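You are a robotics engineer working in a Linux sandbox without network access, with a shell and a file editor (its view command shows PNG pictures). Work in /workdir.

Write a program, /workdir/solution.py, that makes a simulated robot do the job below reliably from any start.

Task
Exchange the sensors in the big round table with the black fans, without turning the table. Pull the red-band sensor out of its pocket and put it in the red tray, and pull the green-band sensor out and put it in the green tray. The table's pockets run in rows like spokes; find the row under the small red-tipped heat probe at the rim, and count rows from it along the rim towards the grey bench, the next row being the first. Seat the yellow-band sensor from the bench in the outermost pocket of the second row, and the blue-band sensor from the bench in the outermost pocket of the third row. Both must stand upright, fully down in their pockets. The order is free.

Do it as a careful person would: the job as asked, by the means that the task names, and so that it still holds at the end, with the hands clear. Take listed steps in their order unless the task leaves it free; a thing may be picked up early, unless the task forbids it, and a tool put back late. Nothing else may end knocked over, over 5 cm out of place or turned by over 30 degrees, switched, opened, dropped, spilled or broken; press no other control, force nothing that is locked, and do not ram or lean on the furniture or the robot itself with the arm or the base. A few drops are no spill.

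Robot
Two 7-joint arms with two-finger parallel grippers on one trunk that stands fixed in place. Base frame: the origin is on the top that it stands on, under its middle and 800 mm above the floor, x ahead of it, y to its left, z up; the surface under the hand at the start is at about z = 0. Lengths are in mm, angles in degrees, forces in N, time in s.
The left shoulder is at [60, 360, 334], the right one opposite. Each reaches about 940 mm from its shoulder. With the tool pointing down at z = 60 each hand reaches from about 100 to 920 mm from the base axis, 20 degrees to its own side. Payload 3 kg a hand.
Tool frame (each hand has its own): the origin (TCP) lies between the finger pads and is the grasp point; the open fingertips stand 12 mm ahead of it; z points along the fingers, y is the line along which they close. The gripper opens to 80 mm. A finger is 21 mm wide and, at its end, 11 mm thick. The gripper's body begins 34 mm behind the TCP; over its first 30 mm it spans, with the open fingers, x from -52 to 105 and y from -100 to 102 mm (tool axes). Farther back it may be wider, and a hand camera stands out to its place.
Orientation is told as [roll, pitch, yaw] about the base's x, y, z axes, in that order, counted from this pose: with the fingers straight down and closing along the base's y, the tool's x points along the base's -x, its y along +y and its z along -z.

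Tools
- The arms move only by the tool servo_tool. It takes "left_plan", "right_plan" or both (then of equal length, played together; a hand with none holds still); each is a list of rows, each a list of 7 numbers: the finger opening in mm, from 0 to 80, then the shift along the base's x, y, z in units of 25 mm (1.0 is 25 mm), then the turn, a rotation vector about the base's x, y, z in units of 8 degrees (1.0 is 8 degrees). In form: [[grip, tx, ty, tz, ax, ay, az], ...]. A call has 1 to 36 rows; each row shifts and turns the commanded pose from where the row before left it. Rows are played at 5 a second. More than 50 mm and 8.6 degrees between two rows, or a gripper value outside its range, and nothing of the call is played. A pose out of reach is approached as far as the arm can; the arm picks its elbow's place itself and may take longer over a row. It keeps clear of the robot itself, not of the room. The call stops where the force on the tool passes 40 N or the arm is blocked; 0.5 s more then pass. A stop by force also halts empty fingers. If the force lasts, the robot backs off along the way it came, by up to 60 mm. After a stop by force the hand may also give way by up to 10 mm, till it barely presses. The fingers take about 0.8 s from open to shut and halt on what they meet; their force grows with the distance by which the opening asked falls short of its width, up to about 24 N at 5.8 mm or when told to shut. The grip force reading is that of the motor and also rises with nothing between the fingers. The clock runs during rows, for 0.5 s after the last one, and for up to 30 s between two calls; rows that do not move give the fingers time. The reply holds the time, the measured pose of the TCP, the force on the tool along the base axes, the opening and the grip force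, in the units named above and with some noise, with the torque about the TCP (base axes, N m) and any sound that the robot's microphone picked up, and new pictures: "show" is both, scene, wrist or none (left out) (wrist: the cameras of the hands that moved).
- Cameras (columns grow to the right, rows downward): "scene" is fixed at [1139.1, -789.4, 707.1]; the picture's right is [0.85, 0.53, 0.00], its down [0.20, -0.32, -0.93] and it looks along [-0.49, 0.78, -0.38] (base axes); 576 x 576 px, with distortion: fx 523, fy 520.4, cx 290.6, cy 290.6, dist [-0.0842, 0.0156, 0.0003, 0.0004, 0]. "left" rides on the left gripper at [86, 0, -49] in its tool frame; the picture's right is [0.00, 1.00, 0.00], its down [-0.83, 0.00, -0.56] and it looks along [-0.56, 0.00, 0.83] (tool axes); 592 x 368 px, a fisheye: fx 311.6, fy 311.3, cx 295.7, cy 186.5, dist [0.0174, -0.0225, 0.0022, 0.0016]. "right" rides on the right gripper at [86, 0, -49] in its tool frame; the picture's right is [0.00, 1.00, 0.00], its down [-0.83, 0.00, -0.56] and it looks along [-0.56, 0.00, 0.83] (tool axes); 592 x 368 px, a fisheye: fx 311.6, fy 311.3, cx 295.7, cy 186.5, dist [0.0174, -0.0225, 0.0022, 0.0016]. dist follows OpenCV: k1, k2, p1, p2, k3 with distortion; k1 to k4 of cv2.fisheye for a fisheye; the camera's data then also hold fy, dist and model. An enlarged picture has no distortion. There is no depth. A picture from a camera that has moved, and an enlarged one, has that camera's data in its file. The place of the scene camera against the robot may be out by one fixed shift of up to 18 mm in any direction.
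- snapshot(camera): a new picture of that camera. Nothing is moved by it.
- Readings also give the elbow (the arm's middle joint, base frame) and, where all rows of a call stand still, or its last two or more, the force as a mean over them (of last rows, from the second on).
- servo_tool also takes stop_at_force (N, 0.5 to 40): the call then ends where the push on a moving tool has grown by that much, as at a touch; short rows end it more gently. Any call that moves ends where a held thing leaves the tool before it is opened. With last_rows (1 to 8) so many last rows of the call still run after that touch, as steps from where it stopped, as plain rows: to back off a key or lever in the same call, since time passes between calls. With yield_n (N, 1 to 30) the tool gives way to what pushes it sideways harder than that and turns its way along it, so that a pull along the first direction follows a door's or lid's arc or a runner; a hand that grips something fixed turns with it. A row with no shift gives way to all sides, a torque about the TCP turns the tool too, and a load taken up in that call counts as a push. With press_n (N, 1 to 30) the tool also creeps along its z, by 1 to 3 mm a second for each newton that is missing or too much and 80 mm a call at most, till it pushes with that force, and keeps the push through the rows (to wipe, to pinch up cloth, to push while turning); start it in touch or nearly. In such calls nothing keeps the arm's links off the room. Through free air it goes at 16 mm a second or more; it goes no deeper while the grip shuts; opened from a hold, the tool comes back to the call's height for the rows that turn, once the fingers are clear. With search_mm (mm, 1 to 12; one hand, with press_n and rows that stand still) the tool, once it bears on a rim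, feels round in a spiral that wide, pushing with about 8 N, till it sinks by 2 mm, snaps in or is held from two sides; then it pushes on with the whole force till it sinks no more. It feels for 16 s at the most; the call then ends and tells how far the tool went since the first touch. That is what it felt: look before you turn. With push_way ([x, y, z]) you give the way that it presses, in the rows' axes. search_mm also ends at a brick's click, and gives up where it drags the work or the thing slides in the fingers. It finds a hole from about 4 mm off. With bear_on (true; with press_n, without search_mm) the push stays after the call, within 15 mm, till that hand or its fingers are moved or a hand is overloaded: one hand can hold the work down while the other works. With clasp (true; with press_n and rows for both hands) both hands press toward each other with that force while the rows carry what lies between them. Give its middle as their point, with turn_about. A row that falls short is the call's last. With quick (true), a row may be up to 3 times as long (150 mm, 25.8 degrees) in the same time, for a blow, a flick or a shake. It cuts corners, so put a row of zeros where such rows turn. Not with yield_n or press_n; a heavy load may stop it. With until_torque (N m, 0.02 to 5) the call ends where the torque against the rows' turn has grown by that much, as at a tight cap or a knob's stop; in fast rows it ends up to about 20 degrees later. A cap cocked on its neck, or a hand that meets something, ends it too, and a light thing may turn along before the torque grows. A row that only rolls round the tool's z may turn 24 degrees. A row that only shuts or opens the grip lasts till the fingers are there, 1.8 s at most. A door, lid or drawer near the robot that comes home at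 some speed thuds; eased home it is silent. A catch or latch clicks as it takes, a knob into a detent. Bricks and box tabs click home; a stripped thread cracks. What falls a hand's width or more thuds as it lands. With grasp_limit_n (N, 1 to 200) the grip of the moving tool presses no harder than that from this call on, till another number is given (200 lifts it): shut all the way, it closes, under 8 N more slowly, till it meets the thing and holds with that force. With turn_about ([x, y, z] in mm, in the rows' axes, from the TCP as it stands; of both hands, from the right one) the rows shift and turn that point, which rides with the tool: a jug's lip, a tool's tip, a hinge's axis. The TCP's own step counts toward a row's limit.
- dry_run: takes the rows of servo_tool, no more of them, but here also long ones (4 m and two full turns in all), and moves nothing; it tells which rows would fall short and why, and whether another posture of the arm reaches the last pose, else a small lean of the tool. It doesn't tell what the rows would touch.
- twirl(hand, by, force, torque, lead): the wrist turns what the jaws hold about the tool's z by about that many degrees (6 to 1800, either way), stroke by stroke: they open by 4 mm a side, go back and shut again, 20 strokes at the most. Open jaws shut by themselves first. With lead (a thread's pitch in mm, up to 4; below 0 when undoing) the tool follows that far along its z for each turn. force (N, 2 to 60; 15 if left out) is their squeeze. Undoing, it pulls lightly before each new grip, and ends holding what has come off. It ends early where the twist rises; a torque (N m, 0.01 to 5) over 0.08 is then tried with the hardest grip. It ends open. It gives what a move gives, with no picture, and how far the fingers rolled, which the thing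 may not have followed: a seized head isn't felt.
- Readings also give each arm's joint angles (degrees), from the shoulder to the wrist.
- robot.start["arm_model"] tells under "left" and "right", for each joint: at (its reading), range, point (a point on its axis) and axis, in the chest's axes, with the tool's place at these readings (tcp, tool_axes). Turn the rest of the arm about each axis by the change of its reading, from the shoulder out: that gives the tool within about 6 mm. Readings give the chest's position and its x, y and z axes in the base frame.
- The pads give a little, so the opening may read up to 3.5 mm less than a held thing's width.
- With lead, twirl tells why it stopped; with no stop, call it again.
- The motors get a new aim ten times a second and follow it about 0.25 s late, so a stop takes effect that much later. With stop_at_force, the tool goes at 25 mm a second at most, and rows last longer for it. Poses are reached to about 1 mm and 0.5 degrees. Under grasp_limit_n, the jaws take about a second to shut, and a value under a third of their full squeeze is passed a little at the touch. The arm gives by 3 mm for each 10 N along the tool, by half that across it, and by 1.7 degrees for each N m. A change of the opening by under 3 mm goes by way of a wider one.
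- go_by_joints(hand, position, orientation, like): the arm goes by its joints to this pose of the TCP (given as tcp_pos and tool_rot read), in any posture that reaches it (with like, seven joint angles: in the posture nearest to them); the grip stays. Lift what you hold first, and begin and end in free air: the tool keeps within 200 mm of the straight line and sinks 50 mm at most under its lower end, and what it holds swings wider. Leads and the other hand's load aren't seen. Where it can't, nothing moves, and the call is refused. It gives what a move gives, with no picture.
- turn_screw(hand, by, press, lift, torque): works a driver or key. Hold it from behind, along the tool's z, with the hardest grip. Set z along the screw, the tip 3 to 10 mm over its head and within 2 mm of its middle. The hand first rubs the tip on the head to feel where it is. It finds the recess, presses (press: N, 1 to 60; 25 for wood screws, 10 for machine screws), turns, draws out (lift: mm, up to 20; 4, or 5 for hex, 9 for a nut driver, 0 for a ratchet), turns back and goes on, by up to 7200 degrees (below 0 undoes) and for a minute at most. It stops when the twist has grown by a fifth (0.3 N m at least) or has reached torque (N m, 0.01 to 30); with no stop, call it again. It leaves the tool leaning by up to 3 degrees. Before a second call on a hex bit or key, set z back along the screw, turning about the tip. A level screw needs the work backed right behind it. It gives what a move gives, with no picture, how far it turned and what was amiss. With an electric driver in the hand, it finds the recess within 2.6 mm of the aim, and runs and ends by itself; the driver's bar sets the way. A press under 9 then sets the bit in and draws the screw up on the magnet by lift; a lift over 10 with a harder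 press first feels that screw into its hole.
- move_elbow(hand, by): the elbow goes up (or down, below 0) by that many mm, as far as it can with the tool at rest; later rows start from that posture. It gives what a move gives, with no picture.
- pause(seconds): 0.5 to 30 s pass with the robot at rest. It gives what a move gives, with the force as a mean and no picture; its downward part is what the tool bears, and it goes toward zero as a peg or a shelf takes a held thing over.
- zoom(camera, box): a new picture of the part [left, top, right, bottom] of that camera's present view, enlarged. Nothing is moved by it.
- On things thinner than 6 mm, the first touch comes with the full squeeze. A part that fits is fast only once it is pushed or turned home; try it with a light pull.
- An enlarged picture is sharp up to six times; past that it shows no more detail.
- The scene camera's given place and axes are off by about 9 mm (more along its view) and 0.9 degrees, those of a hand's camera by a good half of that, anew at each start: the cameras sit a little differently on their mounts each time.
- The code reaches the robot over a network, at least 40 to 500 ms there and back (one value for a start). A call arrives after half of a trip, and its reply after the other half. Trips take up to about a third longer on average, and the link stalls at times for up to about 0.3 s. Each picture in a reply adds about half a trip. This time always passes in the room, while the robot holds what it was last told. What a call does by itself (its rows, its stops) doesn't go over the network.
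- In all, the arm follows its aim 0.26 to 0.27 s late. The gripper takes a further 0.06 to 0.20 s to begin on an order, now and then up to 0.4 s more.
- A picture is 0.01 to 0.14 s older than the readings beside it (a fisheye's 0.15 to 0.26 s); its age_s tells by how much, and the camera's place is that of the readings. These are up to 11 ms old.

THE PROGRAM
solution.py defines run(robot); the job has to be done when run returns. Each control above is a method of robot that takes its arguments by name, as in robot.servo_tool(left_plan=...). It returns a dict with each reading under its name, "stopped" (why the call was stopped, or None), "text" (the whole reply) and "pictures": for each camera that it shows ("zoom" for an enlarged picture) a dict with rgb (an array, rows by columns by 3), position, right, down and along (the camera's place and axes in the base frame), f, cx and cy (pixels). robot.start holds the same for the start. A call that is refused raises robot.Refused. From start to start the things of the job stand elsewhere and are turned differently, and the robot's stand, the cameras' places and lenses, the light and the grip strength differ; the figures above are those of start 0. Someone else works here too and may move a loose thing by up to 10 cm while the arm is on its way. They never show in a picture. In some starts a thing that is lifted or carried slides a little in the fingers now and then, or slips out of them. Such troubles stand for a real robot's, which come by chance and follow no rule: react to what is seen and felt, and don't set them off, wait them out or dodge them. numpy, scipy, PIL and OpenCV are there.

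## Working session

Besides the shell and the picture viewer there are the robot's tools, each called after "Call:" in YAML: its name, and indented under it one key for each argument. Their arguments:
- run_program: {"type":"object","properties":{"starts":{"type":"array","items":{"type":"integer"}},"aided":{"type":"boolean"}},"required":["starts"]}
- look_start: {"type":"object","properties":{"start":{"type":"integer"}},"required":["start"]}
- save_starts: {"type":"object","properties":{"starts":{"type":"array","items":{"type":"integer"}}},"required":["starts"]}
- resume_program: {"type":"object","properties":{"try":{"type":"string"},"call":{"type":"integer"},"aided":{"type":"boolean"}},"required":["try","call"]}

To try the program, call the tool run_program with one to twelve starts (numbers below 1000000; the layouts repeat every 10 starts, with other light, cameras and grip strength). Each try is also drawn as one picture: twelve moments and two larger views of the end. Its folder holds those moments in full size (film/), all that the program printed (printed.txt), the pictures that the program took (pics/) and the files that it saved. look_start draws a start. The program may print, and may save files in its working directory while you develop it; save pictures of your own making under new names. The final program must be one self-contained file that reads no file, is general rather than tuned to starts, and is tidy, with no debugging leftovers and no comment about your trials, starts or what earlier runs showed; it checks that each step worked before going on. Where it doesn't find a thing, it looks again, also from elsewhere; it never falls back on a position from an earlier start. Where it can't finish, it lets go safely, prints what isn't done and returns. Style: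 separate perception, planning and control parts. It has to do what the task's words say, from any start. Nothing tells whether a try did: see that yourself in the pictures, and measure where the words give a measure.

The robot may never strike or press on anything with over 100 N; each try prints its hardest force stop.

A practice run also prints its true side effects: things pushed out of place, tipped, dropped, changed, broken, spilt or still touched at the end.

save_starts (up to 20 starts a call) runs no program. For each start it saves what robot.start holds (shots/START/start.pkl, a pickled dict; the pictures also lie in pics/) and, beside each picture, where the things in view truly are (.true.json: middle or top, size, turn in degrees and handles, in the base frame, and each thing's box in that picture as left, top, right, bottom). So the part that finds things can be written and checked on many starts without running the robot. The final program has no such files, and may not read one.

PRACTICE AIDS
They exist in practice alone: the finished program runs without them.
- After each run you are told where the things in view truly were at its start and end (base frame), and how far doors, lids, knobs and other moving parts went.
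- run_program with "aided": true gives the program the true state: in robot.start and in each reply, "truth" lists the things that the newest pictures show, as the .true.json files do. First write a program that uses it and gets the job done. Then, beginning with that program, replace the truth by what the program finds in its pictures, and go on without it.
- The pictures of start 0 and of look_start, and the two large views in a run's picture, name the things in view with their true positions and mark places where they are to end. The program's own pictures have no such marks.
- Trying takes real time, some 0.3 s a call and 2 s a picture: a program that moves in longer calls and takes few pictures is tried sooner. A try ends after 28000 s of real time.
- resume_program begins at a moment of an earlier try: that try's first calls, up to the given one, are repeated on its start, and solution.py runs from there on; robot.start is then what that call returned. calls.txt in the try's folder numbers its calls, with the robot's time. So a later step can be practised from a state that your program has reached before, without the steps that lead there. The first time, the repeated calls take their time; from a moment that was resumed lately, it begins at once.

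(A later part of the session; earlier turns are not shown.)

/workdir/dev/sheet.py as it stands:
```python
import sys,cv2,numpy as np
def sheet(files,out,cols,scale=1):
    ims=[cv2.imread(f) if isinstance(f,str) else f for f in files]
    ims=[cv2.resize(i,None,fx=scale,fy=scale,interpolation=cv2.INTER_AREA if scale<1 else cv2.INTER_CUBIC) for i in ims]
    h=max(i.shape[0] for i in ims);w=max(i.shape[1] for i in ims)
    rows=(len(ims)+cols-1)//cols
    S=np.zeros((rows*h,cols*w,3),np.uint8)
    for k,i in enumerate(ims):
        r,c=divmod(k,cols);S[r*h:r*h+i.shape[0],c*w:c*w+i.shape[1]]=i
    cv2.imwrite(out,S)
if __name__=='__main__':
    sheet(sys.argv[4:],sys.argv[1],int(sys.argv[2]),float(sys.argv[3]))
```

View /workdir/dev/a.png

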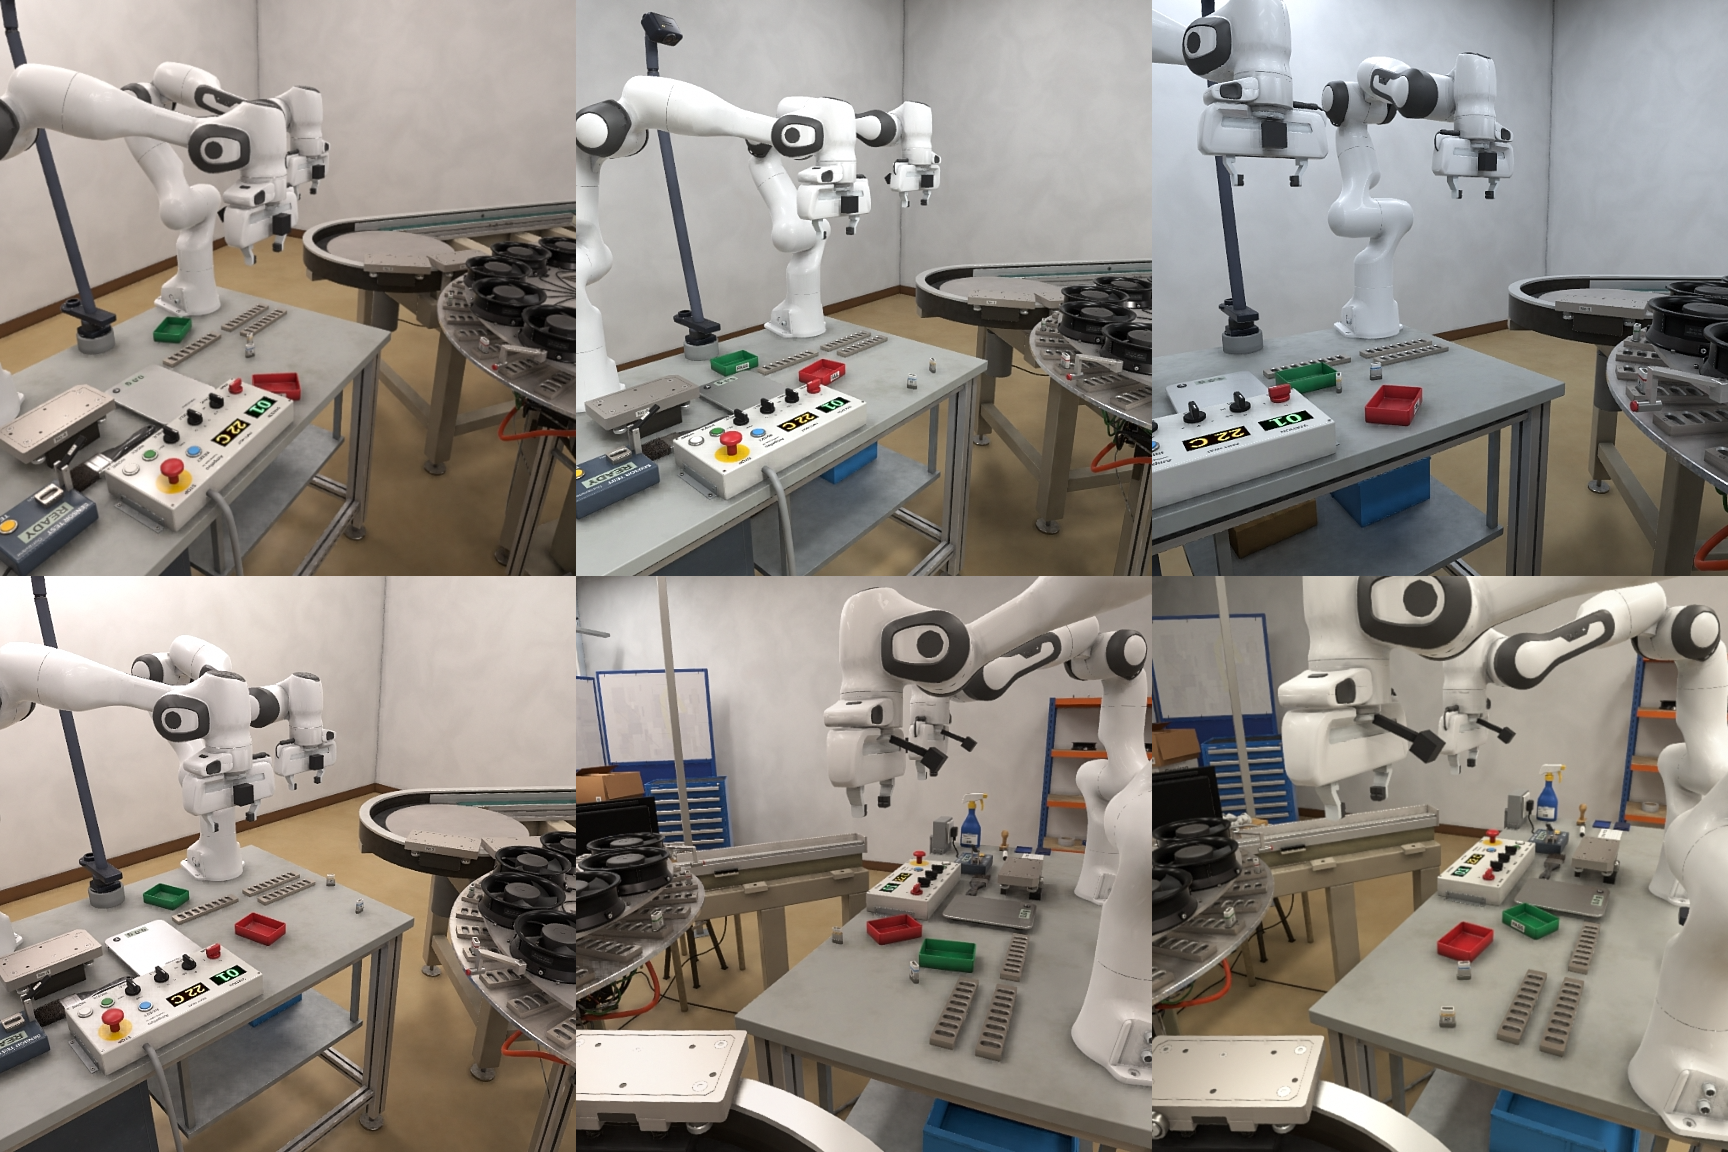

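View /workdir/dev/b.png

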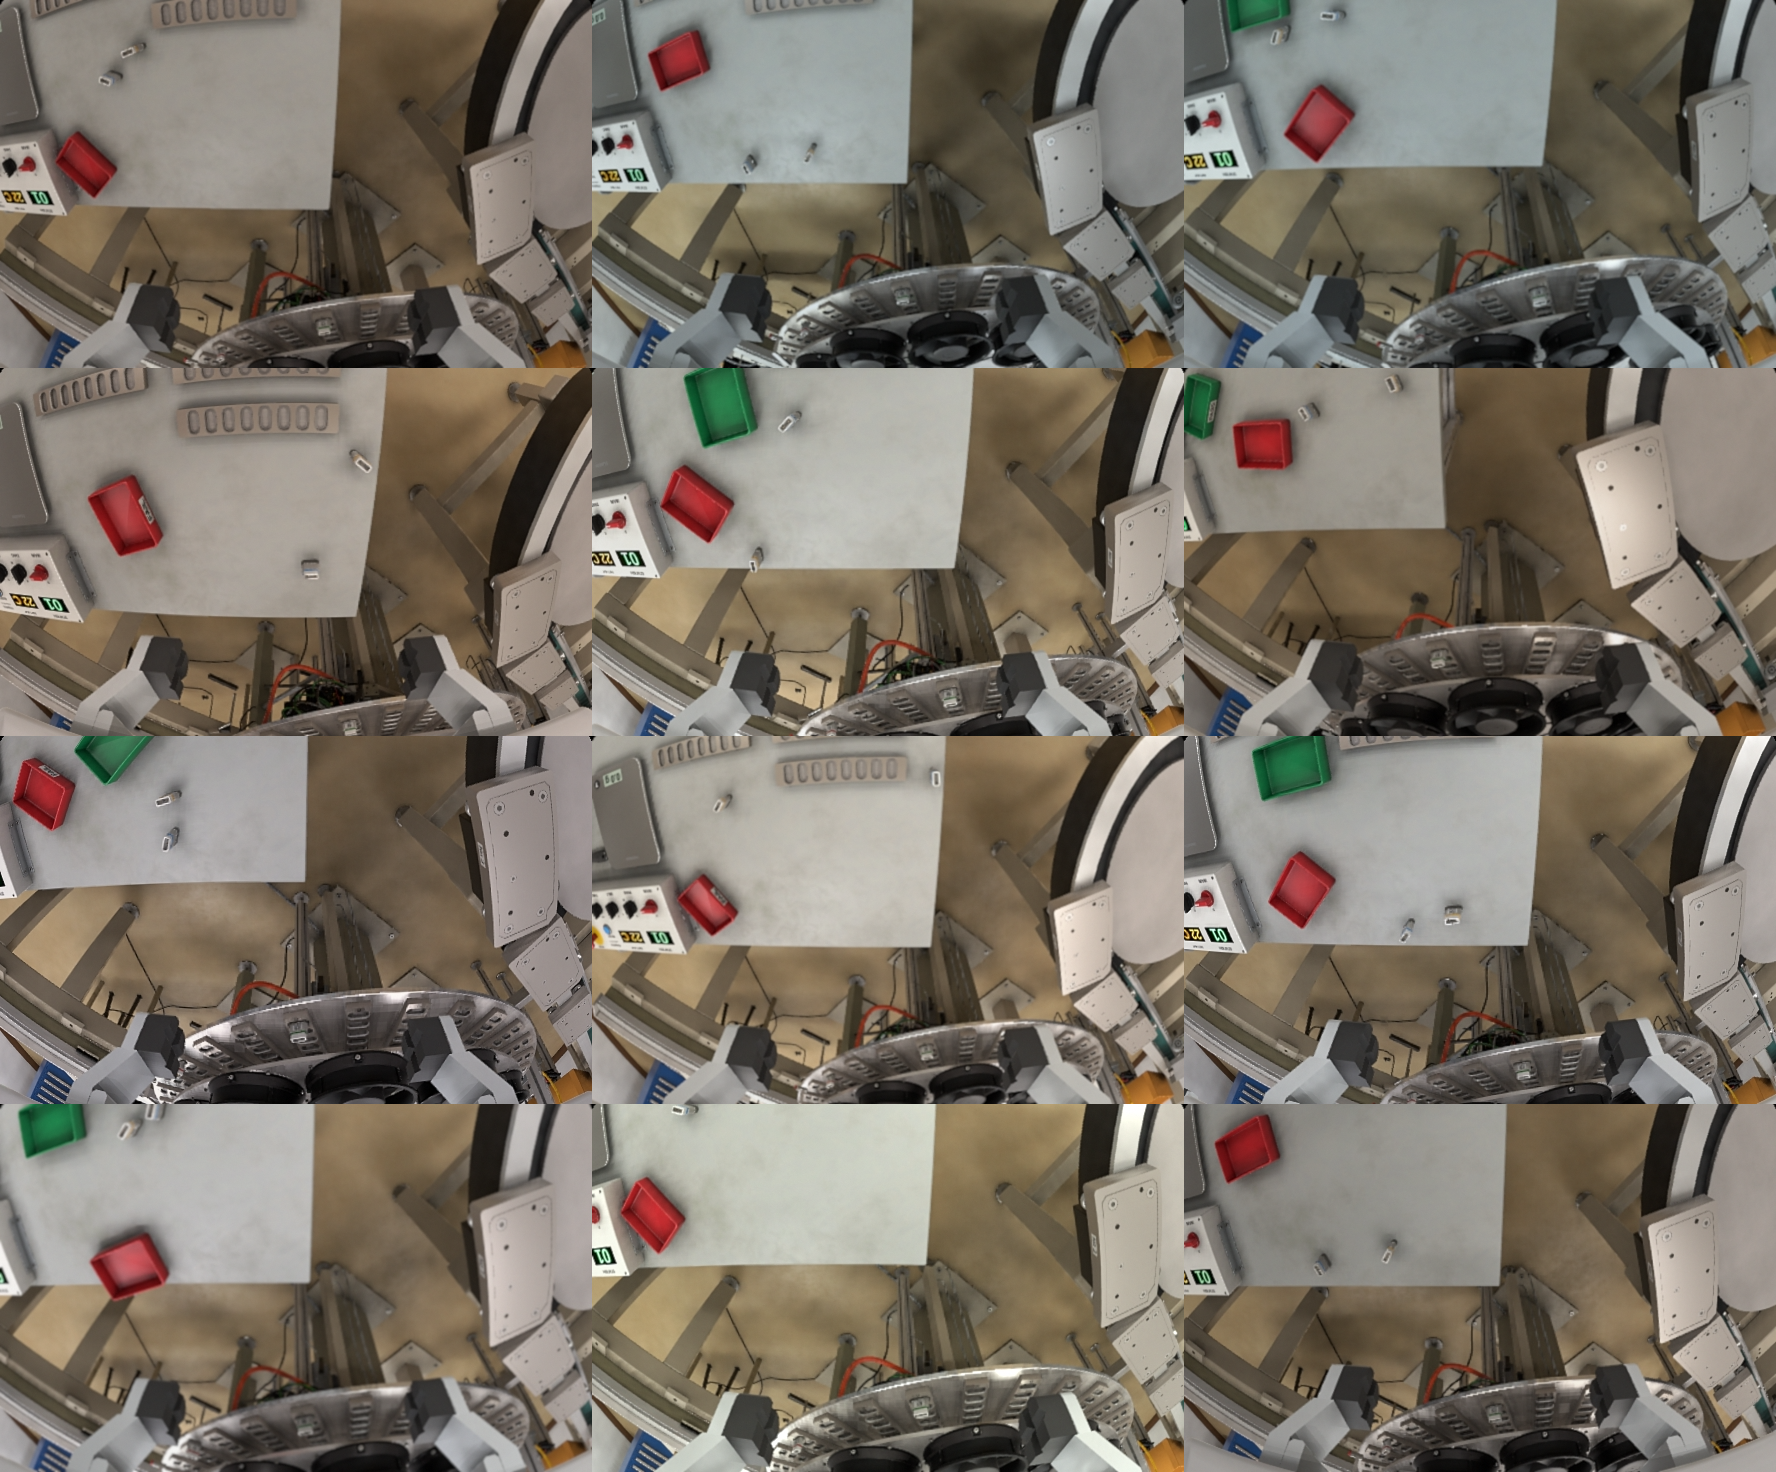

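```bash
cd /workdir; cat > dev/tab.py <<'E'
import json,pickle,glob
for s in range(20):
    T={}
    for c in('scene','left','right'):
        for t in json.load(open(f'shots/{s}/pics/000_{c}.true.json'))['things']:
            T.setdefault(t['name'],t)
    st=pickle.load(open(f'shots/{s}/start.pkl','rb'))
    print('start',s,'L',st['left_tcp_pos'],st['left_tool_rot'],'R',st['right_tcp_pos'],'chest',st['chest position'],'scene',st['pictures']['scene']['position'], 'f',st['pictures']['left']['f'],st['pictures']['left']['rgb'].shape)
    for n,t in T.items():
        if any(k in n for k in('sensor','tray','outer','main')): print('    ',n,t.get('centre',t.get('top')),t.get('yaw'),t.get('tilt'),t.get('size'))
    if s==0: print(list(T))
E
python3 dev/tab.py
```

```text
start 0 L [392.8, 470.6, 392.4] [0.0, 0.0, 0.0] R [568.3, 19.4, 373.3] chest [-0.1, 0.1, 334.1] scene [1139.1 -789.4  707.1] f 311.6 (368, 592, 3)
     red-band sensor [961.0, 304.0, 142.0] -41.0 0 [28.0, 11.0, 36.0]
     red sorting tray [551.0, 79.0, 16.0] 38.0 1 [110.0, 80.0, 30.0]
     green-band sensor [819.0, 521.0, 142.0] -70.0 0 [28.0, 11.0, 36.0]
     green sorting tray [131.0, 170.0, 15.0] -67.0 0 [110.0, 80.0, 30.0]
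     yellow-band sensor [359.0, 236.0, 18.0] -78.0 0 [28.0, 11.0, 36.0]
     fifth outer pocket [901.0, 367.0, 124.0] -142.0 None [14.0, 31.0]
     blue-band sensor [396.0, 187.0, 18.0] 65.0 0 [28.0, 11.0, 36.0]
     fourth outer pocket [853.0, 440.0, 124.0] -152.0 None [14.0, 31.0]
     main switch [518.0, -30.0, 65.0] None None None
['red-band sensor', 'red sorting tray', 'green-band sensor', 'green sorting tray', 'yellow-band sensor', 'fifth outer pocket', 'blue-band sensor', 'fourth outer pocket', 'main switch', 'fan switch', 'belt switch', 'table direction switch', 'reset button', 'pocket bar', 'emergency stop button']
start 1 L [411.7, 491.1, 446.0] [0.0, 0.0, 0.0] R [511.0, 57.4, 411.3] chest [-0.0, 0.0, 333.9] scene [1334.8 -787.   586.3] f 311.6 (368, 592, 3)
     red-band sensor [961.0, 304.0, 142.0] -41.0 0 [28.0, 11.0, 36.0]
     red sorting tray [389.0, 123.0, 15.0] 100.0 0 [110.0, 80.0, 30.0]
     green-band sensor [819.0, 521.0, 142.0] -70.0 0 [28.0, 11.0, 36.0]
     green sorting tray [157.0, 7.0, 15.0] 87.0 0 [110.0, 80.0, 30.0]
     yellow-band sensor [583.0, 355.0, 18.0] -32.0 0 [28.0, 11.0, 36.0]
     fifth outer pocket [901.0, 367.0, 124.0] -142.0 None [14.0, 31.0]
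     blue-band sensor [605.0, 230.0, 18.0] 18.0 0 [28.0, 11.0, 36.0]
     fourth outer pocket [853.0, 440.0, 124.0] -152.0 None [14.0, 31.0]
     main switch [518.0, -30.0, 65.0] None None None
start 2 L [478.5, 372.1, 396.6] [0.0, 0.0, 0.0] R [480.5, -67.0, 415.7] chest [0.1, 0.1, 334.1] scene [1277.9 -336.7  384.8] f 311.6 (368, 592, 3)
     red-band sensor [961.0, 254.0, 142.0] -41.0 0 [28.0, 11.0, 36.0]
     red sorting tray [567.0, 112.0, 15.0] 132.0 0 [110.0, 80.0, 30.0]
     green-band sensor [820.0, 471.0, 142.0] -70.0 0 [28.0, 11.0, 36.0]
     green sorting tray [345.0, 35.0, 15.0] -90.0 0 [110.0, 80.0, 30.0]
     yellow-band sensor [412.0, 76.0, 18.0] 150.0 0 [28.0, 11.0, 36.0]
     fifth outer pocket [901.0, 317.0, 124.0] -142.0 None [14.0, 31.0]
     blue-band sensor [398.0, 170.0, 18.0] -105.0 0 [28.0, 11.0, 36.0]
     fourth outer pocket [853.0, 390.0, 124.0] -152.0 None [14.0, 31.0]
     main switch [518.0, -80.0, 65.0] None None None
start 3 L [342.5, 465.3, 336.3] [0.0, 0.0, 0.0] R [556.2, 62.8, 377.8] chest [-0.1, 0.1, 334.0] scene [1412.3 -546.2  762.2] f 311.6 (368, 592, 3)
     red-band sensor [961.0, 354.0, 142.0] -41.0 0 [28.0, 11.0, 36.0]
     red sorting tray [443.0, 214.0, 15.0] -166.0 0 [110.0, 80.0, 30.0]
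     green-band sensor [820.0, 571.0, 142.0] -70.0 0 [28.0, 11.0, 36.0]
     green sorting tray [120.0, 127.0, 15.0] -159.0 0 [110.0, 80.0, 30.0]
     yellow-band sensor [367.0, 550.0, 18.0] 54.0 0 [28.0, 11.0, 36.0]
     fifth outer pocket [901.0, 417.0, 124.0] -142.0 None [14.0, 31.0]
     blue-band sensor [536.0, 491.0, 18.0] 95.0 0 [28.0, 11.0, 36.0]
     fourth outer pocket [853.0, 490.0, 124.0] -152.0 None [14.0, 31.0]
     main switch [518.0, 20.0, 65.0] None None None
start 4 L [444.7, 421.9, 357.2] [0.0, 0.0, 0.0] R [485.2, -0.8, 369.0] chest [-0.0, -0.2, 334.1] scene [ 180.3 1025.9  458.4] f 311.6 (368, 592, 3)
     red-band sensor [961.0, 304.0, 142.0] -41.0 0 [28.0, 11.0, 36.0]
     red sorting tray [524.0, 119.0, 15.0] 47.0 0 [110.0, 80.0, 30.0]
     green-band sensor [820.0, 521.0, 142.0] -70.0 0 [28.0, 11.0, 36.0]
     green sorting tray [375.0, 199.0, 15.0] 8.0 0 [110.0, 80.0, 30.0]
     yellow-band sensor [628.0, 206.0, 18.0] -5.0 0 [28.0, 11.0, 36.0]
     fifth outer pocket [901.0, 367.0, 124.0] -142.0 None [14.0, 31.0]
     blue-band sensor [415.0, 297.0, 18.0] 133.0 0 [28.0, 11.0, 36.0]
     fourth outer pocket [853.0, 440.0, 124.0] -152.0 None [14.0, 31.0]
     main switch [518.0, -30.0, 65.0] None None None
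start 5 L [481.0, 487.7, 406.6] [0.0, 0.0, 0.0] R [541.4, -11.7, 364.1] chest [-0.1, 0.1, 334.1] scene [154.2 974.2 545.7] f 311.6 (368, 592, 3)
     red-band sensor [961.0, 204.0, 142.0] -41.0 0 [28.0, 11.0, 36.0]
     red sorting tray [481.0, 125.0, 15.0] 82.0 0 [110.0, 80.0, 30.0]
     green-band sensor [819.0, 421.0, 142.0] -70.0 0 [28.0, 11.0, 36.0]
     green sorting tray [379.0, -21.0, 15.0] 151.0 0 [110.0, 80.0, 30.0]
     yellow-band sensor [418.0, 370.0, 18.0] -160.0 0 [28.0, 11.0, 36.0]
     fifth outer pocket [901.0, 267.0, 124.0] -142.0 None [14.0, 31.0]
     blue-band sensor [443.0, 232.0, 18.0] 27.0 0 [28.0, 11.0, 36.0]
     fourth outer pocket [853.0, 340.0, 124.0] -152.0 None [14.0, 31.0]
     main switch [518.0, -130.0, 65.0] None None None
start 6 L [541.0, 416.5, 359.0] [0.0, 0.0, 0.0] R [606.2, -77.9, 384.4] chest [-0.1, 0.1, 333.9] scene [271.6 963.8 385.9] f 311.6 (368, 592, 3)
     red-band sensor [961.0, 204.0, 142.0] -41.0 0 [28.0, 11.0, 36.0]
     red sorting tray [479.0, 17.0, 15.0] -128.0 0 [110.0, 80.0, 30.0]
     green-band sensor [819.0, 421.0, 142.0] -70.0 0 [28.0, 11.0, 36.0]
     green sorting tray [427.0, 177.0, 15.0] -52.0 0 [110.0, 80.0, 30.0]
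     yellow-band sensor [523.0, 247.0, 18.0] 100.0 0 [28.0, 11.0, 36.0]
     fifth outer pocket [901.0, 267.0, 124.0] -142.0 None [14.0, 31.0]
     blue-band sensor [582.0, 242.0, 18.0] -21.0 0 [28.0, 11.0, 36.0]
     fourth outer pocket [853.0, 340.0, 124.0] -152.0 None [14.0, 31.0]
     main switch [518.0, -130.0, 65.0] None None None
start 7 L [352.6, 493.2, 442.0] [0.0, 0.0, 0.0] R [515.2, 43.5, 399.6] chest [0.2, 0.0, 333.8] scene [1374.6 -596.8  695.9] f 311.6 (368, 592, 3)
     red-band sensor [961.0, 354.0, 142.0] -41.0 0 [28.0, 11.0, 36.0]
     red sorting tray [547.0, 133.0, 16.0] -149.0 1 [110.0, 80.0, 30.0]
     green-band sensor [819.0, 571.0, 142.0] -70.0 0 [28.0, 11.0, 36.0]
     green sorting tray [115.0, 159.0, 15.0] 113.0 0 [110.0, 80.0, 30.0]
     yellow-band sensor [349.0, 222.0, 18.0] -42.0 0 [28.0, 11.0, 36.0]
     fifth outer pocket [901.0, 417.0, 124.0] -142.0 None [14.0, 31.0]
     blue-band sensor [326.0, 562.0, 18.0] 5.0 0 [28.0, 11.0, 36.0]
     fourth outer pocket [853.0, 490.0, 124.0] -152.0 None [14.0, 31.0]
     main switch [518.0, 20.0, 65.0] None None None
start 8 L [371.1, 454.3, 362.7] [0.0, 0.0, 0.0] R [554.7, 74.8, 364.5] chest [-0.1, 0.1, 334.1] scene [ 773.2 -529.1  503. ] f 311.6 (368, 592, 3)
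     red-band sensor [911.0, 304.0, 142.0] -41.0 0 [28.0, 11.0, 36.0]
     red sorting tray [489.0, 159.0, 15.0] 135.0 0 [110.0, 80.0, 30.0]
     green-band sensor [770.0, 521.0, 142.0] -70.0 0 [28.0, 11.0, 36.0]
     green sorting tray [289.0, 191.0, 15.0] 93.0 0 [110.0, 80.0, 30.0]
     yellow-band sensor [535.0, 408.0, 18.0] -83.0 0 [28.0, 11.0, 36.0]
     fifth outer pocket [851.0, 367.0, 124.0] -142.0 None [14.0, 31.0]
     blue-band sensor [565.0, 333.0, 18.0] 143.0 0 [28.0, 11.0, 36.0]
     fourth outer pocket [803.0, 440.0, 124.0] -152.0 None [14.0, 31.0]
     main switch [468.0, -30.0, 65.0] None None None
start 9 L [488.7, 453.4, 343.6] [0.0, 0.0, 0.0] R [611.2, 53.3, 353.8] chest [-0.1, 0.0, 334.0] scene [ 391.1 1081.4  516.2] f 311.6 (368, 592, 3)
     red-band sensor [938.0, 266.0, 138.0] -127.0 0 [28.0, 11.0, 36.0]
     red sorting tray [619.0, 201.0, 15.0] 106.0 0 [110.0, 80.0, 30.0]
     green-band sensor [820.0, 471.0, 142.0] -70.0 0 [28.0, 11.0, 36.0]
     green sorting tray [376.0, 113.0, 15.0] -88.0 0 [110.0, 80.0, 30.0]
     yellow-band sensor [415.0, 250.0, 18.0] 138.0 0 [28.0, 11.0, 36.0]
     fifth outer pocket [901.0, 317.0, 124.0] -142.0 None [14.0, 31.0]
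     blue-band sensor [396.0, 289.0, 18.0] -17.0 0 [28.0, 11.0, 36.0]
     fourth outer pocket [853.0, 390.0, 124.0] -152.0 None [14.0, 31.0]
     main switch [518.0, -80.0, 65.0] None None None
start 10 L [508.6, 474.9, 376.1] [0.0, 0.0, 0.0] R [598.6, -19.7, 422.4] chest [0.0, -0.1, 333.9] scene [1374.  -580.4  717.2] f 311.6 (368, 592, 3)
     red-band sensor [961.0, 304.0, 142.0] -41.0 0 [28.0, 11.0, 36.0]
     red sorting tray [551.0, 79.0, 16.0] 38.0 1 [110.0, 80.0, 30.0]
     green-band sensor [820.0, 521.0, 142.0] -70.0 0 [28.0, 11.0, 36.0]
     green sorting tray [131.0, 170.0, 15.0] -67.0 0 [110.0, 80.0, 30.0]
     yellow-band sensor [359.0, 236.0, 18.0] -78.0 0 [28.0, 11.0, 36.0]
     fifth outer pocket [901.0, 367.0, 124.0] -142.0 None [14.0, 31.0]
     blue-band sensor [396.0, 187.0, 18.0] 65.0 0 [28.0, 11.0, 36.0]
     fourth outer pocket [853.0, 440.0, 124.0] -152.0 None [14.0, 31.0]
     main switch [518.0, -30.0, 65.0] None None None
start 11 L [456.8, 492.6, 383.2] [0.0, 0.0, 0.0] R [482.1, 53.5, 399.8] chest [0.0, -0.2, 334.1] scene [1312.8 -229.6  592.9] f 311.6 (368, 592, 3)
     red-band sensor [961.0, 304.0, 142.0] -41.0 0 [28.0, 11.0, 36.0]
     red sorting tray [389.0, 123.0, 15.0] 100.0 0 [110.0, 80.0, 30.0]
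     green-band sensor [820.0, 521.0, 142.0] -70.0 0 [28.0, 11.0, 36.0]
     green sorting tray [157.0, 7.0, 15.0] 87.0 0 [110.0, 80.0, 30.0]
     yellow-band sensor [583.0, 355.0, 18.0] -32.0 0 [28.0, 11.0, 36.0]
     fifth outer pocket [901.0, 367.0, 124.0] -142.0 None [14.0, 31.0]
     blue-band sensor [605.0, 230.0, 18.0] 18.0 0 [28.0, 11.0, 36.0]
     fourth outer pocket [853.0, 440.0, 124.0] -152.0 None [14.0, 31.0]
     main switch [518.0, -30.0, 65.0] None None None
start 12 L [392.6, 362.7, 394.5] [0.0, 0.0, 0.0] R [556.0, -65.8, 361.5] chest [0.1, 0.0, 333.9] scene [ 239.4 1020.7  572.8] f 311.6 (368, 592, 3)
     red-band sensor [961.0, 254.0, 142.0] -41.0 0 [28.0, 11.0, 36.0]
     red sorting tray [567.0, 112.0, 15.0] 132.0 0 [110.0, 80.0, 30.0]
     green-band sensor [820.0, 471.0, 142.0] -70.0 0 [28.0, 11.0, 36.0]
     green sorting tray [345.0, 35.0, 15.0] -90.0 0 [110.0, 80.0, 30.0]
     yellow-band sensor [412.0, 76.0, 18.0] 150.0 0 [28.0, 11.0, 36.0]
     fifth outer pocket [901.0, 317.0, 124.0] -142.0 None [14.0, 31.0]
     blue-band sensor [398.0, 170.0, 18.0] -105.0 0 [28.0, 11.0, 36.0]
     fourth outer pocket [853.0, 390.0, 124.0] -152.0 None [14.0, 31.0]
     main switch [518.0, -80.0, 65.0] None None None
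start 13 L [335.1, 474.5, 380.5] [0.0, 0.0, 0.0] R [485.4, 3.5, 339.0] chest [0.2, 0.0, 334.3] scene [1265.9 -206.7  617.8] f 311.6 (368, 592, 3)
     red-band sensor [961.0, 354.0, 142.0] -41.0 0 [28.0, 11.0, 36.0]
     red sorting tray [443.0, 214.0, 15.0] -166.0 0 [110.0, 80.0, 30.0]
     green-band sensor [820.0, 571.0, 142.0] -70.0 0 [28.0, 11.0, 36.0]
     green sorting tray [120.0, 127.0, 15.0] -159.0 0 [110.0, 80.0, 30.0]
     yellow-band sensor [367.0, 550.0, 18.0] 54.0 0 [28.0, 11.0, 36.0]
     fifth outer pocket [901.0, 417.0, 124.0] -142.0 None [14.0, 31.0]
     blue-band sensor [536.0, 491.0, 18.0] 95.0 0 [28.0, 11.0, 36.0]
     fourth outer pocket [853.0, 490.0, 124.0] -152.0 None [14.0, 31.0]
     main switch [518.0, 20.0, 65.0] None None None
start 14 L [491.1, 484.5, 388.8] [0.0, 0.0, 0.0] R [557.1, 12.4, 404.0] chest [0.1, -0.1, 333.9] scene [-481.5 1371.6  831. ] f 311.6 (368, 592, 3)
     red-band sensor [961.0, 304.0, 142.0] -41.0 0 [28.0, 11.0, 36.0]
     red sorting tray [524.0, 119.0, 15.0] 47.0 0 [110.0, 80.0, 30.0]
     green-band sensor [820.0, 521.0, 142.0] -70.0 0 [28.0, 11.0, 36.0]
     green sorting tray [375.0, 199.0, 15.0] 8.0 0 [110.0, 80.0, 30.0]
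     yellow-band sensor [628.0, 206.0, 18.0] -5.0 0 [28.0, 11.0, 36.0]
     fifth outer pocket [901.0, 367.0, 124.0] -142.0 None [14.0, 31.0]
     blue-band sensor [415.0, 297.0, 18.0] 133.0 0 [28.0, 11.0, 36.0]
     fourth outer pocket [853.0, 440.0, 124.0] -152.0 None [14.0, 31.0]
     main switch [518.0, -30.0, 65.0] None None None
start 15 L [476.1, 507.3, 374.4] [0.0, 0.0, 0.0] R [538.5, -20.3, 386.8] chest [0.1, 0.0, 334.3] scene [1398.  -710.9  604.8] f 311.6 (368, 592, 3)
     red-band sensor [961.0, 204.0, 142.0] -41.0 0 [28.0, 11.0, 36.0]
     red sorting tray [481.0, 125.0, 15.0] 82.0 0 [110.0, 80.0, 30.0]
     green-band sensor [819.0, 421.0, 142.0] -70.0 0 [28.0, 11.0, 36.0]
     green sorting tray [379.0, -21.0, 15.0] 151.0 0 [110.0, 80.0, 30.0]
     yellow-band sensor [418.0, 370.0, 18.0] -160.0 0 [28.0, 11.0, 36.0]
     fifth outer pocket [901.0, 267.0, 124.0] -142.0 None [14.0, 31.0]
     blue-band sensor [443.0, 232.0, 18.0] 26.0 0 [28.0, 11.0, 36.0]
     fourth outer pocket [853.0, 340.0, 124.0] -152.0 None [14.0, 31.0]
     main switch [518.0, -130.0, 65.0] None None None
start 16 L [507.3, 458.2, 435.8] [0.0, 0.0, 0.0] R [484.9, -15.2, 431.5] chest [-0.0, 0.1, 334.0] scene [1201.8 -291.   571.9] f 311.6 (368, 592, 3)
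     red-band sensor [961.0, 204.0, 142.0] -41.0 0 [28.0, 11.0, 36.0]
     red sorting tray [479.0, 17.0, 15.0] -128.0 0 [110.0, 80.0, 30.0]
     green-band sensor [819.0, 421.0, 142.0] -70.0 0 [28.0, 11.0, 36.0]
     green sorting tray [427.0, 177.0, 15.0] -52.0 0 [110.0, 80.0, 30.0]
     yellow-band sensor [523.0, 247.0, 18.0] 100.0 0 [28.0, 11.0, 36.0]
     fifth outer pocket [901.0, 267.0, 124.0] -142.0 None [14.0, 31.0]
     blue-band sensor [582.0, 242.0, 18.0] -21.0 0 [28.0, 11.0, 36.0]
     fourth outer pocket [853.0, 340.0, 124.0] -152.0 None [14.0, 31.0]
     main switch [518.0, -130.0, 65.0] None None None
start 17 L [352.6, 451.6, 416.0] [0.0, 0.0, 0.0] R [481.6, 57.7, 406.4] chest [-0.1, 0.1, 334.0] scene [1305.2 -184.   490. ] f 311.6 (368, 592, 3)
     red-band sensor [961.0, 354.0, 142.0] -41.0 0 [28.0, 11.0, 36.0]
     red sorting tray [547.0, 133.0, 16.0] -149.0 1 [110.0, 80.0, 30.0]
     green-band sensor [819.0, 571.0, 142.0] -70.0 0 [28.0, 11.0, 36.0]
     green sorting tray [115.0, 159.0, 15.0] 113.0 0 [110.0, 80.0, 30.0]
     yellow-band sensor [349.0, 222.0, 18.0] -42.0 0 [28.0, 11.0, 36.0]
     fifth outer pocket [901.0, 417.0, 124.0] -142.0 None [14.0, 31.0]
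     blue-band sensor [326.0, 562.0, 18.0] 5.0 0 [28.0, 11.0, 36.0]
     fourth outer pocket [853.0, 490.0, 124.0] -152.0 None [14.0, 31.0]
     main switch [518.0, 20.0, 65.0] None None None
start 18 L [369.5, 544.1, 360.5] [0.0, 0.0, 0.0] R [464.7, -471.5, 383.7] chest [0.0, -0.0, 333.9] scene [ 849.6 -811.1  603.6] f 311.6 (368, 592, 3)
     red-band sensor [911.0, 304.0, 142.0] -41.0 0 [28.0, 11.0, 36.0]
     red sorting tray [489.0, 159.0, 15.0] 135.0 0 [110.0, 80.0, 30.0]
     green-band sensor [770.0, 521.0, 142.0] -70.0 0 [28.0, 11.0, 36.0]
     green sorting tray [289.0, 191.0, 15.0] 93.0 0 [110.0, 80.0, 30.0]
     yellow-band sensor [535.0, 408.0, 18.0] -83.0 0 [28.0, 11.0, 36.0]
     fifth outer pocket [851.0, 367.0, 124.0] -142.0 None [14.0, 31.0]
     blue-band sensor [565.0, 333.0, 18.0] 143.0 0 [28.0, 11.0, 36.0]
     fourth outer pocket [803.0, 440.0, 124.0] -152.0 None [14.0, 31.0]
     sensor tester [410.0, -485.0, 46.0] -90.0 0 [150.0, 110.0, 91.0]
     sensor tester plug [543.0, -710.0, 80.0] -90.0 90 [36.0, 40.0, 43.0]
start 19 L [326.3, 405.1, 360.7] [0.0, 0.0, 0.0] R [485.2, -4.5, 413.2] chest [0.1, 0.1, 333.9] scene [1034.7 -429.2  554.1] f 311.6 (368, 592, 3)
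     red-band sensor [938.0, 266.0, 138.0] -127.0 0 [28.0, 11.0, 36.0]
     red sorting tray [619.0, 201.0, 15.0] 106.0 0 [110.0, 80.0, 30.0]
     green-band sensor [820.0, 471.0, 142.0] -70.0 0 [28.0, 11.0, 36.0]
     green sorting tray [376.0, 113.0, 15.0] -88.0 0 [110.0, 80.0, 30.0]
     yellow-band sensor [415.0, 250.0, 18.0] 138.0 0 [28.0, 11.0, 36.0]
     fifth outer pocket [901.0, 317.0, 124.0] -142.0 None [14.0, 31.0]
     blue-band sensor [396.0, 289.0, 18.0] -17.0 0 [28.0, 11.0, 36.0]
     fourth outer pocket [853.0, 390.0, 124.0] -152.0 None [14.0, 31.0]
     main switch [518.0, -80.0, 65.0] None None None
```

```bash
cd /workdir; cat > dev/lib0.py <<'E'
import numpy as np, pickle, os
from scipy.spatial.transform import Rotation as Rot
R0=np.diag([-1.,1,-1])
def rpy2R(r): return Rot.from_euler('xyz',r,degrees=True).as_matrix()@R0
def R2rpy(R): return Rot.from_matrix(R@R0).as_euler('xyz',degrees=True)
def tool(heading,lean,spin=0):
    return Rot.from_euler('z',heading,degrees=True).as_matrix()@Rot.from_euler('y',-lean,degrees=True).as_matrix()@R0@Rot.from_euler('z',spin,degrees=True).as_matrix()
class Bot:
    def __init__(s,robot):
        s.r=robot; s.last=robot.start; s.grip={'left':80,'right':80}; s.n=0
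    def pose(s,h='left'): return np.array(s.last[h+'_tcp_pos']),rpy2R(s.last[h+'_tool_rot'])
    def rows(s,p,R,h='left',step=40,turn=7):
        p0,Ra=s.pose(h); d=np.array(p)-p0; rv=Rot.from_matrix(R@Ra.T).as_rotvec(degrees=True)
        n=int(max(1,np.ceil(np.linalg.norm(d)/step),np.ceil(np.linalg.norm(rv)/turn)))
        return [[s.grip[h],*(d/n/25),*(rv/n/8)]]*n
    def move(s,p,R,h='left',step=40,turn=7,**k):
        rows=s.rows(p,R,h,step,turn)
        for i in range(0,len(rows),36):
            s.last=s.r.servo_tool(**{h+'_plan':[[float(x) for x in r] for r in rows[i:i+36]]},**k)
            if s.last['stopped']: break
        q,Q=s.pose(h)
        print('move',h,np.round(p,1),'err',np.round(q-p,1),np.round(Rot.from_matrix(Q@R.T).as_rotvec(degrees=True),1),'F',s.last[h+'_force'],'q',s.last[h+'_joint angles'],'stop',s.last['stopped'],'t',s.last['t'])
        return s.last
    def keep(s,name,rep):
        for c,p in rep['pictures'].items():
            p=dict(p); p['reading']={k:v for k,v in s.last.items() if k not in('pictures','text','arm_model')}
            pickle.dump(p,open(f'{name}.pkl','wb')); return p
    def snap(s,name,cam='left'): return s.keep(name,s.r.snapshot(camera=cam))
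    def zoom(s,name,box,cam='left'): return s.keep(name,s.r.zoom(camera=cam,box=[int(b) for b in box]))
E
cat > dev/e1.py <<'E'
def run(robot):
    b=Bot(robot)
    print(os.getcwd(),os.listdir('.'))
    b.move([760,400,330],tool(0,0))
    r=robot.snapshot(camera='left'); print({k:v for k,v in r.items() if k!='pictures'})
    b.snap('a')
    r=robot.zoom(camera='left',box=[100,100,400,300]); print(r['text']); print({k:(v if k!='rgb' else v.shape) for k,v in r['pictures']['zoom'].items()})
    b.zoom('az',[200,120,300,220])
    b.move([790,300,300],tool(0,10))
    b.snap('b')
    b.zoom('bz',[150,50,450,250])
    b.move([780,330,280],tool(35,0))
    b.snap('c')
    b.zoom('cz',[150,50,450,250])
    b.snap('cs','scene')
E
cat dev/lib0.py dev/e1.py > solution.py
```

```text
(no output)
```

Call:
run_program:
  starts: [0,9]

```text
start 0: the program ran to its end; ended at 11 s after 12 calls; force stops 0; side effects: none; picture: runs/002_start0/film.png
truly, at the start (base frame, mm): red-band sensor middle [961.0, 304.0, 142.0], turned -41.0 degrees; red sorting tray middle [551.0, 79.0, 16.0], turned 38.0 degrees; green-band sensor middle [819.0, 521.0, 142.0], turned -70.0 degrees; green sorting tray middle [131.0, 170.0, 15.0], turned -67.0 degrees; yellow-band sensor middle [359.0, 236.0, 18.0], turned -78.0 degrees; fifth outer pocket top [901.0, 367.0, 124.0], turned -142.0 degrees; blue-band sensor middle [396.0, 187.0, 18.0], turned 65.0 degrees; fourth outer pocket top [853.0, 440.0, 124.0], turned -152.0 degrees; main switch middle [518.0, -30.0, 65.0], turned to 90.0 degrees (shut 0.0, open 90.0); fan switch middle [518.0, -95.0, 65.0], turned to 0.0 degrees (shut 0.0, open 120.0); belt switch middle [518.0, -163.0, 65.0], turned to 0.0 degrees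 (shut -50.0, open 50.0); table direction switch middle [518.0, -230.0, 65.0], turned to 0.0 degrees (shut 0.0, open 90.0); reset button middle [579.0, -235.0, 57.0], slid to -0.0 (shut 0.0, open 4.0); pocket bar middle [315.0, 370.0, 6.0], turned -90.0 degrees; pocket bar middle [245.0, 370.0, 6.0], turned -90.0 degrees; emergency stop button middle [600.0, -310.0, 80.0], slid to 0.0 (shut 0.0, open 8.0)
truly, at the end (base frame, mm): red-band sensor middle [961.0, 304.0, 142.0], turned -41.0 degrees; red sorting tray middle [551.0, 79.0, 16.0], turned 38.0 degrees; green-band sensor middle [819.0, 521.0, 142.0], turned -70.0 degrees; green sorting tray middle [131.0, 170.0, 15.0], turned -67.0 degrees; yellow-band sensor middle [359.0, 236.0, 18.0], turned -78.0 degrees; fifth outer pocket top [901.0, 367.0, 124.0], turned -142.0 degrees; blue-band sensor middle [396.0, 187.0, 18.0], turned 65.0 degrees; fourth outer pocket top [853.0, 440.0, 124.0], turned -152.0 degrees; fan impeller middle [974.0, 450.0, 209.0], turned to 0.0 degrees (shut 0.0, open 360.0); round fan middle [974.0, 450.0, 203.0], turned -158.0 degrees; main switch middle [518.0, -30.0, 65.0], turned to 90.0 degrees (shut 0.0, open 90.0); fan impeller middle [913.0, 618.0, 209.0], turned to -0.0 degrees (shut 0.0, open 360.0); round fan middle [913.0, 618.0, 203.0], turned -170.0 degrees; fan switch middle [518.0, -95.0, 65.0], turned to 0.0 degrees (shut 0.0, open 120.0); fan impeller middle [1110.0, 339.0, 209.0], turned to 0.0 degrees (shut 0.0, open 360.0); round fan middle [1110.0, 339.0, 203.0], turned -175.0 degrees
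truly, parts that move: main switch turns from 0 (shut) to 90 (open) degrees: 90 at the start, 90 to 90 on the way, 90 at the end; fan switch turns from 0 (shut) to 120 (open) degrees: 0 at the start, 0 to 0 on the way, 0 at the end; belt switch turns from -50 (shut) to 50 (open) degrees: 0 at the start, 0 to 0 on the way, 0 at the end; table direction switch turns from 0 (shut) to 90 (open) degrees: 0 at the start, 0 to 0 on the way, 0 at the end; reset button slides from 0 (shut) to 4 (open) mm: -0 at the start, -0 to -0 on the way, -0 at the end; emergency stop button slides from 0 (shut) to 8 (open) mm: 0 at the start, 0 to 0 on the way, 0 at the end; fan impeller turns from 0 (shut) to 360 (open) degrees: 0 at the start, 0 to 0 on the way, 0 at the end; fan impeller turns from 0 (shut) to 360 (open) degrees: -0 at the start, -0 to -0 on the way, -0 at the end
/workdir/runs/002_start0 ['.link', 'solution.py', 'printed.txt', 'pics']
move left [760 400 330] err [ 0.4 -0.9 -0.4] [0.  0.2 0. ] F [0.4, -1.4, 1.0] q [-5.3, 28.4, 2.7, 78.9, -1.4, 72.8, -2.5] stop None t 2.8
{'stopped': None, 'text': 'taken', 'taken': ''}
1.68 times; it has an f, cx and cy of its own
{'position': array([673.3, 400. , 378.3]), 'right': array([ 5.0e-04,  1.0e+00, -1.5e-03]), 'down': array([8.269e-01, 4.000e-04, 5.623e-01]), 'along': array([ 0.5623, -0.0016, -0.8269]), 'f': 525.0, 'cx': 400.9, 'cy': 266.0, 'age_s': 0.203, 'rgb': (592, 592, 3)}
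move left [790 300 300] err [ 0.5 -0.8  0.3] [ 0.2 -0.2 -0.1] F [0.0, 0.6, 0.6] q [1.6, 29.1, 4.2, 85.1, -3.7, 55.8, 6.8] stop None t 6.3
move left [780 330 280] err [-0.9  0.6  0.3] [-0.3 -0.1  0.2] F [0.1, -0.8, 1.0] q [3.4, 33.6, -1.5, 77.9, 1.2, 68.3, 36.9] stop None t 9.4

start 9: the program ran to its end; ended at 14 s after 12 calls; force stops 0; side effects: none; picture: runs/002_start9/film.png
truly, at the start (base frame, mm): red-band sensor middle [938.0, 266.0, 138.0], turned -127.0 degrees; red sorting tray middle [619.0, 201.0, 15.0], turned 106.0 degrees; green-band sensor middle [820.0, 471.0, 142.0], turned -70.0 degrees; green sorting tray middle [376.0, 113.0, 15.0], turned -88.0 degrees; yellow-band sensor middle [415.0, 250.0, 18.0], turned 138.0 degrees; fifth outer pocket top [901.0, 317.0, 124.0], turned -142.0 degrees; blue-band sensor middle [396.0, 289.0, 18.0], turned -17.0 degrees; fourth outer pocket top [853.0, 390.0, 124.0], turned -152.0 degrees; main switch middle [518.0, -80.0, 65.0], turned to 90.0 degrees (shut 0.0, open 90.0); fan switch middle [518.0, -145.0, 65.0], turned to 0.0 degrees (shut 0.0, open 120.0); work carrier middle [560.0, 741.0, 93.0], turned -155.0 degrees; pocket bar middle [315.0, 320.0, 6.0], turned -90.0 degrees; belt switch middle [518.0, -213.0, 65.0], turned to 0.0 degrees (shut -50.0, open 50.0); pocket bar middle [245.0, 320.0, 6.0], turned -90.0 degrees
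truly, at the end (base frame, mm): red-band sensor middle [938.0, 266.0, 138.0], turned -127.0 degrees; red sorting tray middle [619.0, 201.0, 15.0], turned 106.0 degrees; green-band sensor middle [820.0, 471.0, 142.0], turned -70.0 degrees; green sorting tray middle [376.0, 113.0, 15.0], turned -88.0 degrees; yellow-band sensor middle [415.0, 250.0, 18.0], turned 138.0 degrees; fifth outer pocket top [901.0, 317.0, 124.0], turned -142.0 degrees; blue-band sensor middle [396.0, 289.0, 18.0], turned -17.0 degrees; fourth outer pocket top [853.0, 390.0, 124.0], turned -152.0 degrees; fan impeller middle [974.0, 400.0, 209.0], turned to 0.0 degrees (shut 0.0, open 360.0); round fan middle [974.0, 400.0, 203.0], turned -158.0 degrees; fan impeller middle [913.0, 568.0, 209.0], turned to -0.0 degrees (shut 0.0, open 360.0); round fan middle [913.0, 568.0, 203.0], turned -170.0 degrees; main switch middle [518.0, -80.0, 65.0], turned to 90.0 degrees (shut 0.0, open 90.0); fan impeller middle [1110.0, 289.0, 209.0], turned to 0.0 degrees (shut 0.0, open 360.0); round fan middle [1110.0, 289.0, 203.0], turned -175.0 degrees; fan switch middle [518.0, -145.0, 65.0], turned to 0.0 degrees (shut 0.0, open 120.0)
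truly, parts that move: main switch turns from 0 (shut) to 90 (open) degrees: 90 at the start, 90 to 90 on the way, 90 at the end; fan switch turns from 0 (shut) to 120 (open) degrees: 0 at the start, 0 to 0 on the way, 0 at the end; belt switch turns from -50 (shut) to 50 (open) degrees: 0 at the start, 0 to 0 on the way, 0 at the end; fan impeller turns from 0 (shut) to 360 (open) degrees: 0 at the start, 0 to 0 on the way, 0 at the end; fan impeller turns from 0 (shut) to 360 (open) degrees: -0 at the start, -0 to -0 on the way, -0 at the end; fan impeller turns from 0 (shut) to 360 (open) degrees: 0 at the start, 0 to 0 on the way, 0 at the end
/workdir/runs/002_start9 ['.link', 'solution.py', 'printed.txt', 'pics']
move left [760 400 330] err [-0.6 -0.9  0.7] [0.  0.2 0. ] F [0.4, -0.3, 0.3] q [-8.3, 28.3, 6.7, 79.1, -3.4, 72.9, -1.4] stop None t 2.3
{'stopped': None, 'text': 'taken', 'taken': ''}
1.68 times; it has an f, cx and cy of its own
{'position': array([672.7, 398.4, 379.5]), 'right': array([-0.0022,  1.    ,  0.0012]), 'down': array([0.8267, 0.0012, 0.5626]), 'along': array([ 0.5626,  0.0022, -0.8267]), 'f': 525.0, 'cx': 400.9, 'cy': 266.0, 'age_s': 0.204, 'rgb': (592, 592, 3)}
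move left [790 300 300] err [ 1.9 -1.9  1.6] [0.1 0.2 0.2] F [0.4, 0.7, -0.1] q [-1.1, 29.8, 7.8, 83.9, -5.9, 56.9, 8.4] stop None t 7.5
move left [780 330 280] err [-2.2  2.1 -1. ] [ 0.1 -0.5  0.1] F [-0.1, -0.2, -0.1] q [0.8, 33.1, 1.9, 79.0, -1.2, 67.4, 38.0] stop None t 11.3
```

```bash
cd /workdir; ls runs/002_start0 runs/002_start0/pics; cat runs/002_start0/calls.txt; python3 dev/sheet.py dev/a.png 3 1 runs/002_start0/pics/00[1-9]*.png runs/002_start0/pics/01*.png
```

```text
runs/002_start0:
a.pkl
az.pkl
b.pkl
bz.pkl
c.pkl
calls.txt
cs.pkl
cz.pkl
film
film.png
pics
printed.txt
solution.py

runs/002_start0/pics:
000_left.json
000_left.png
000_right.json
000_right.png
000_scene.json
000_scene.png
002_left.json
002_left.png
003_left.json
003_left.png
004_zoom.json
004_zoom.png
005_zoom.json
005_zoom.png
008_left.json
008_left.png
009_zoom.json
009_zoom.png
011_left.json
011_left.png
012_zoom.json
012_zoom.png
013_scene.json
013_scene.png
1 2.8 s servo_tool
2 3.1 s snapshot
3 3.6 s snapshot
4 4.2 s zoom
5 4.7 s zoom
6 6.3 s servo_tool
7 6.7 s snapshot
8 7.2 s zoom
9 9.4 s servo_tool
10 9.8 s snapshot
11 10.2 s zoom
12 10.8 s snapshot
```

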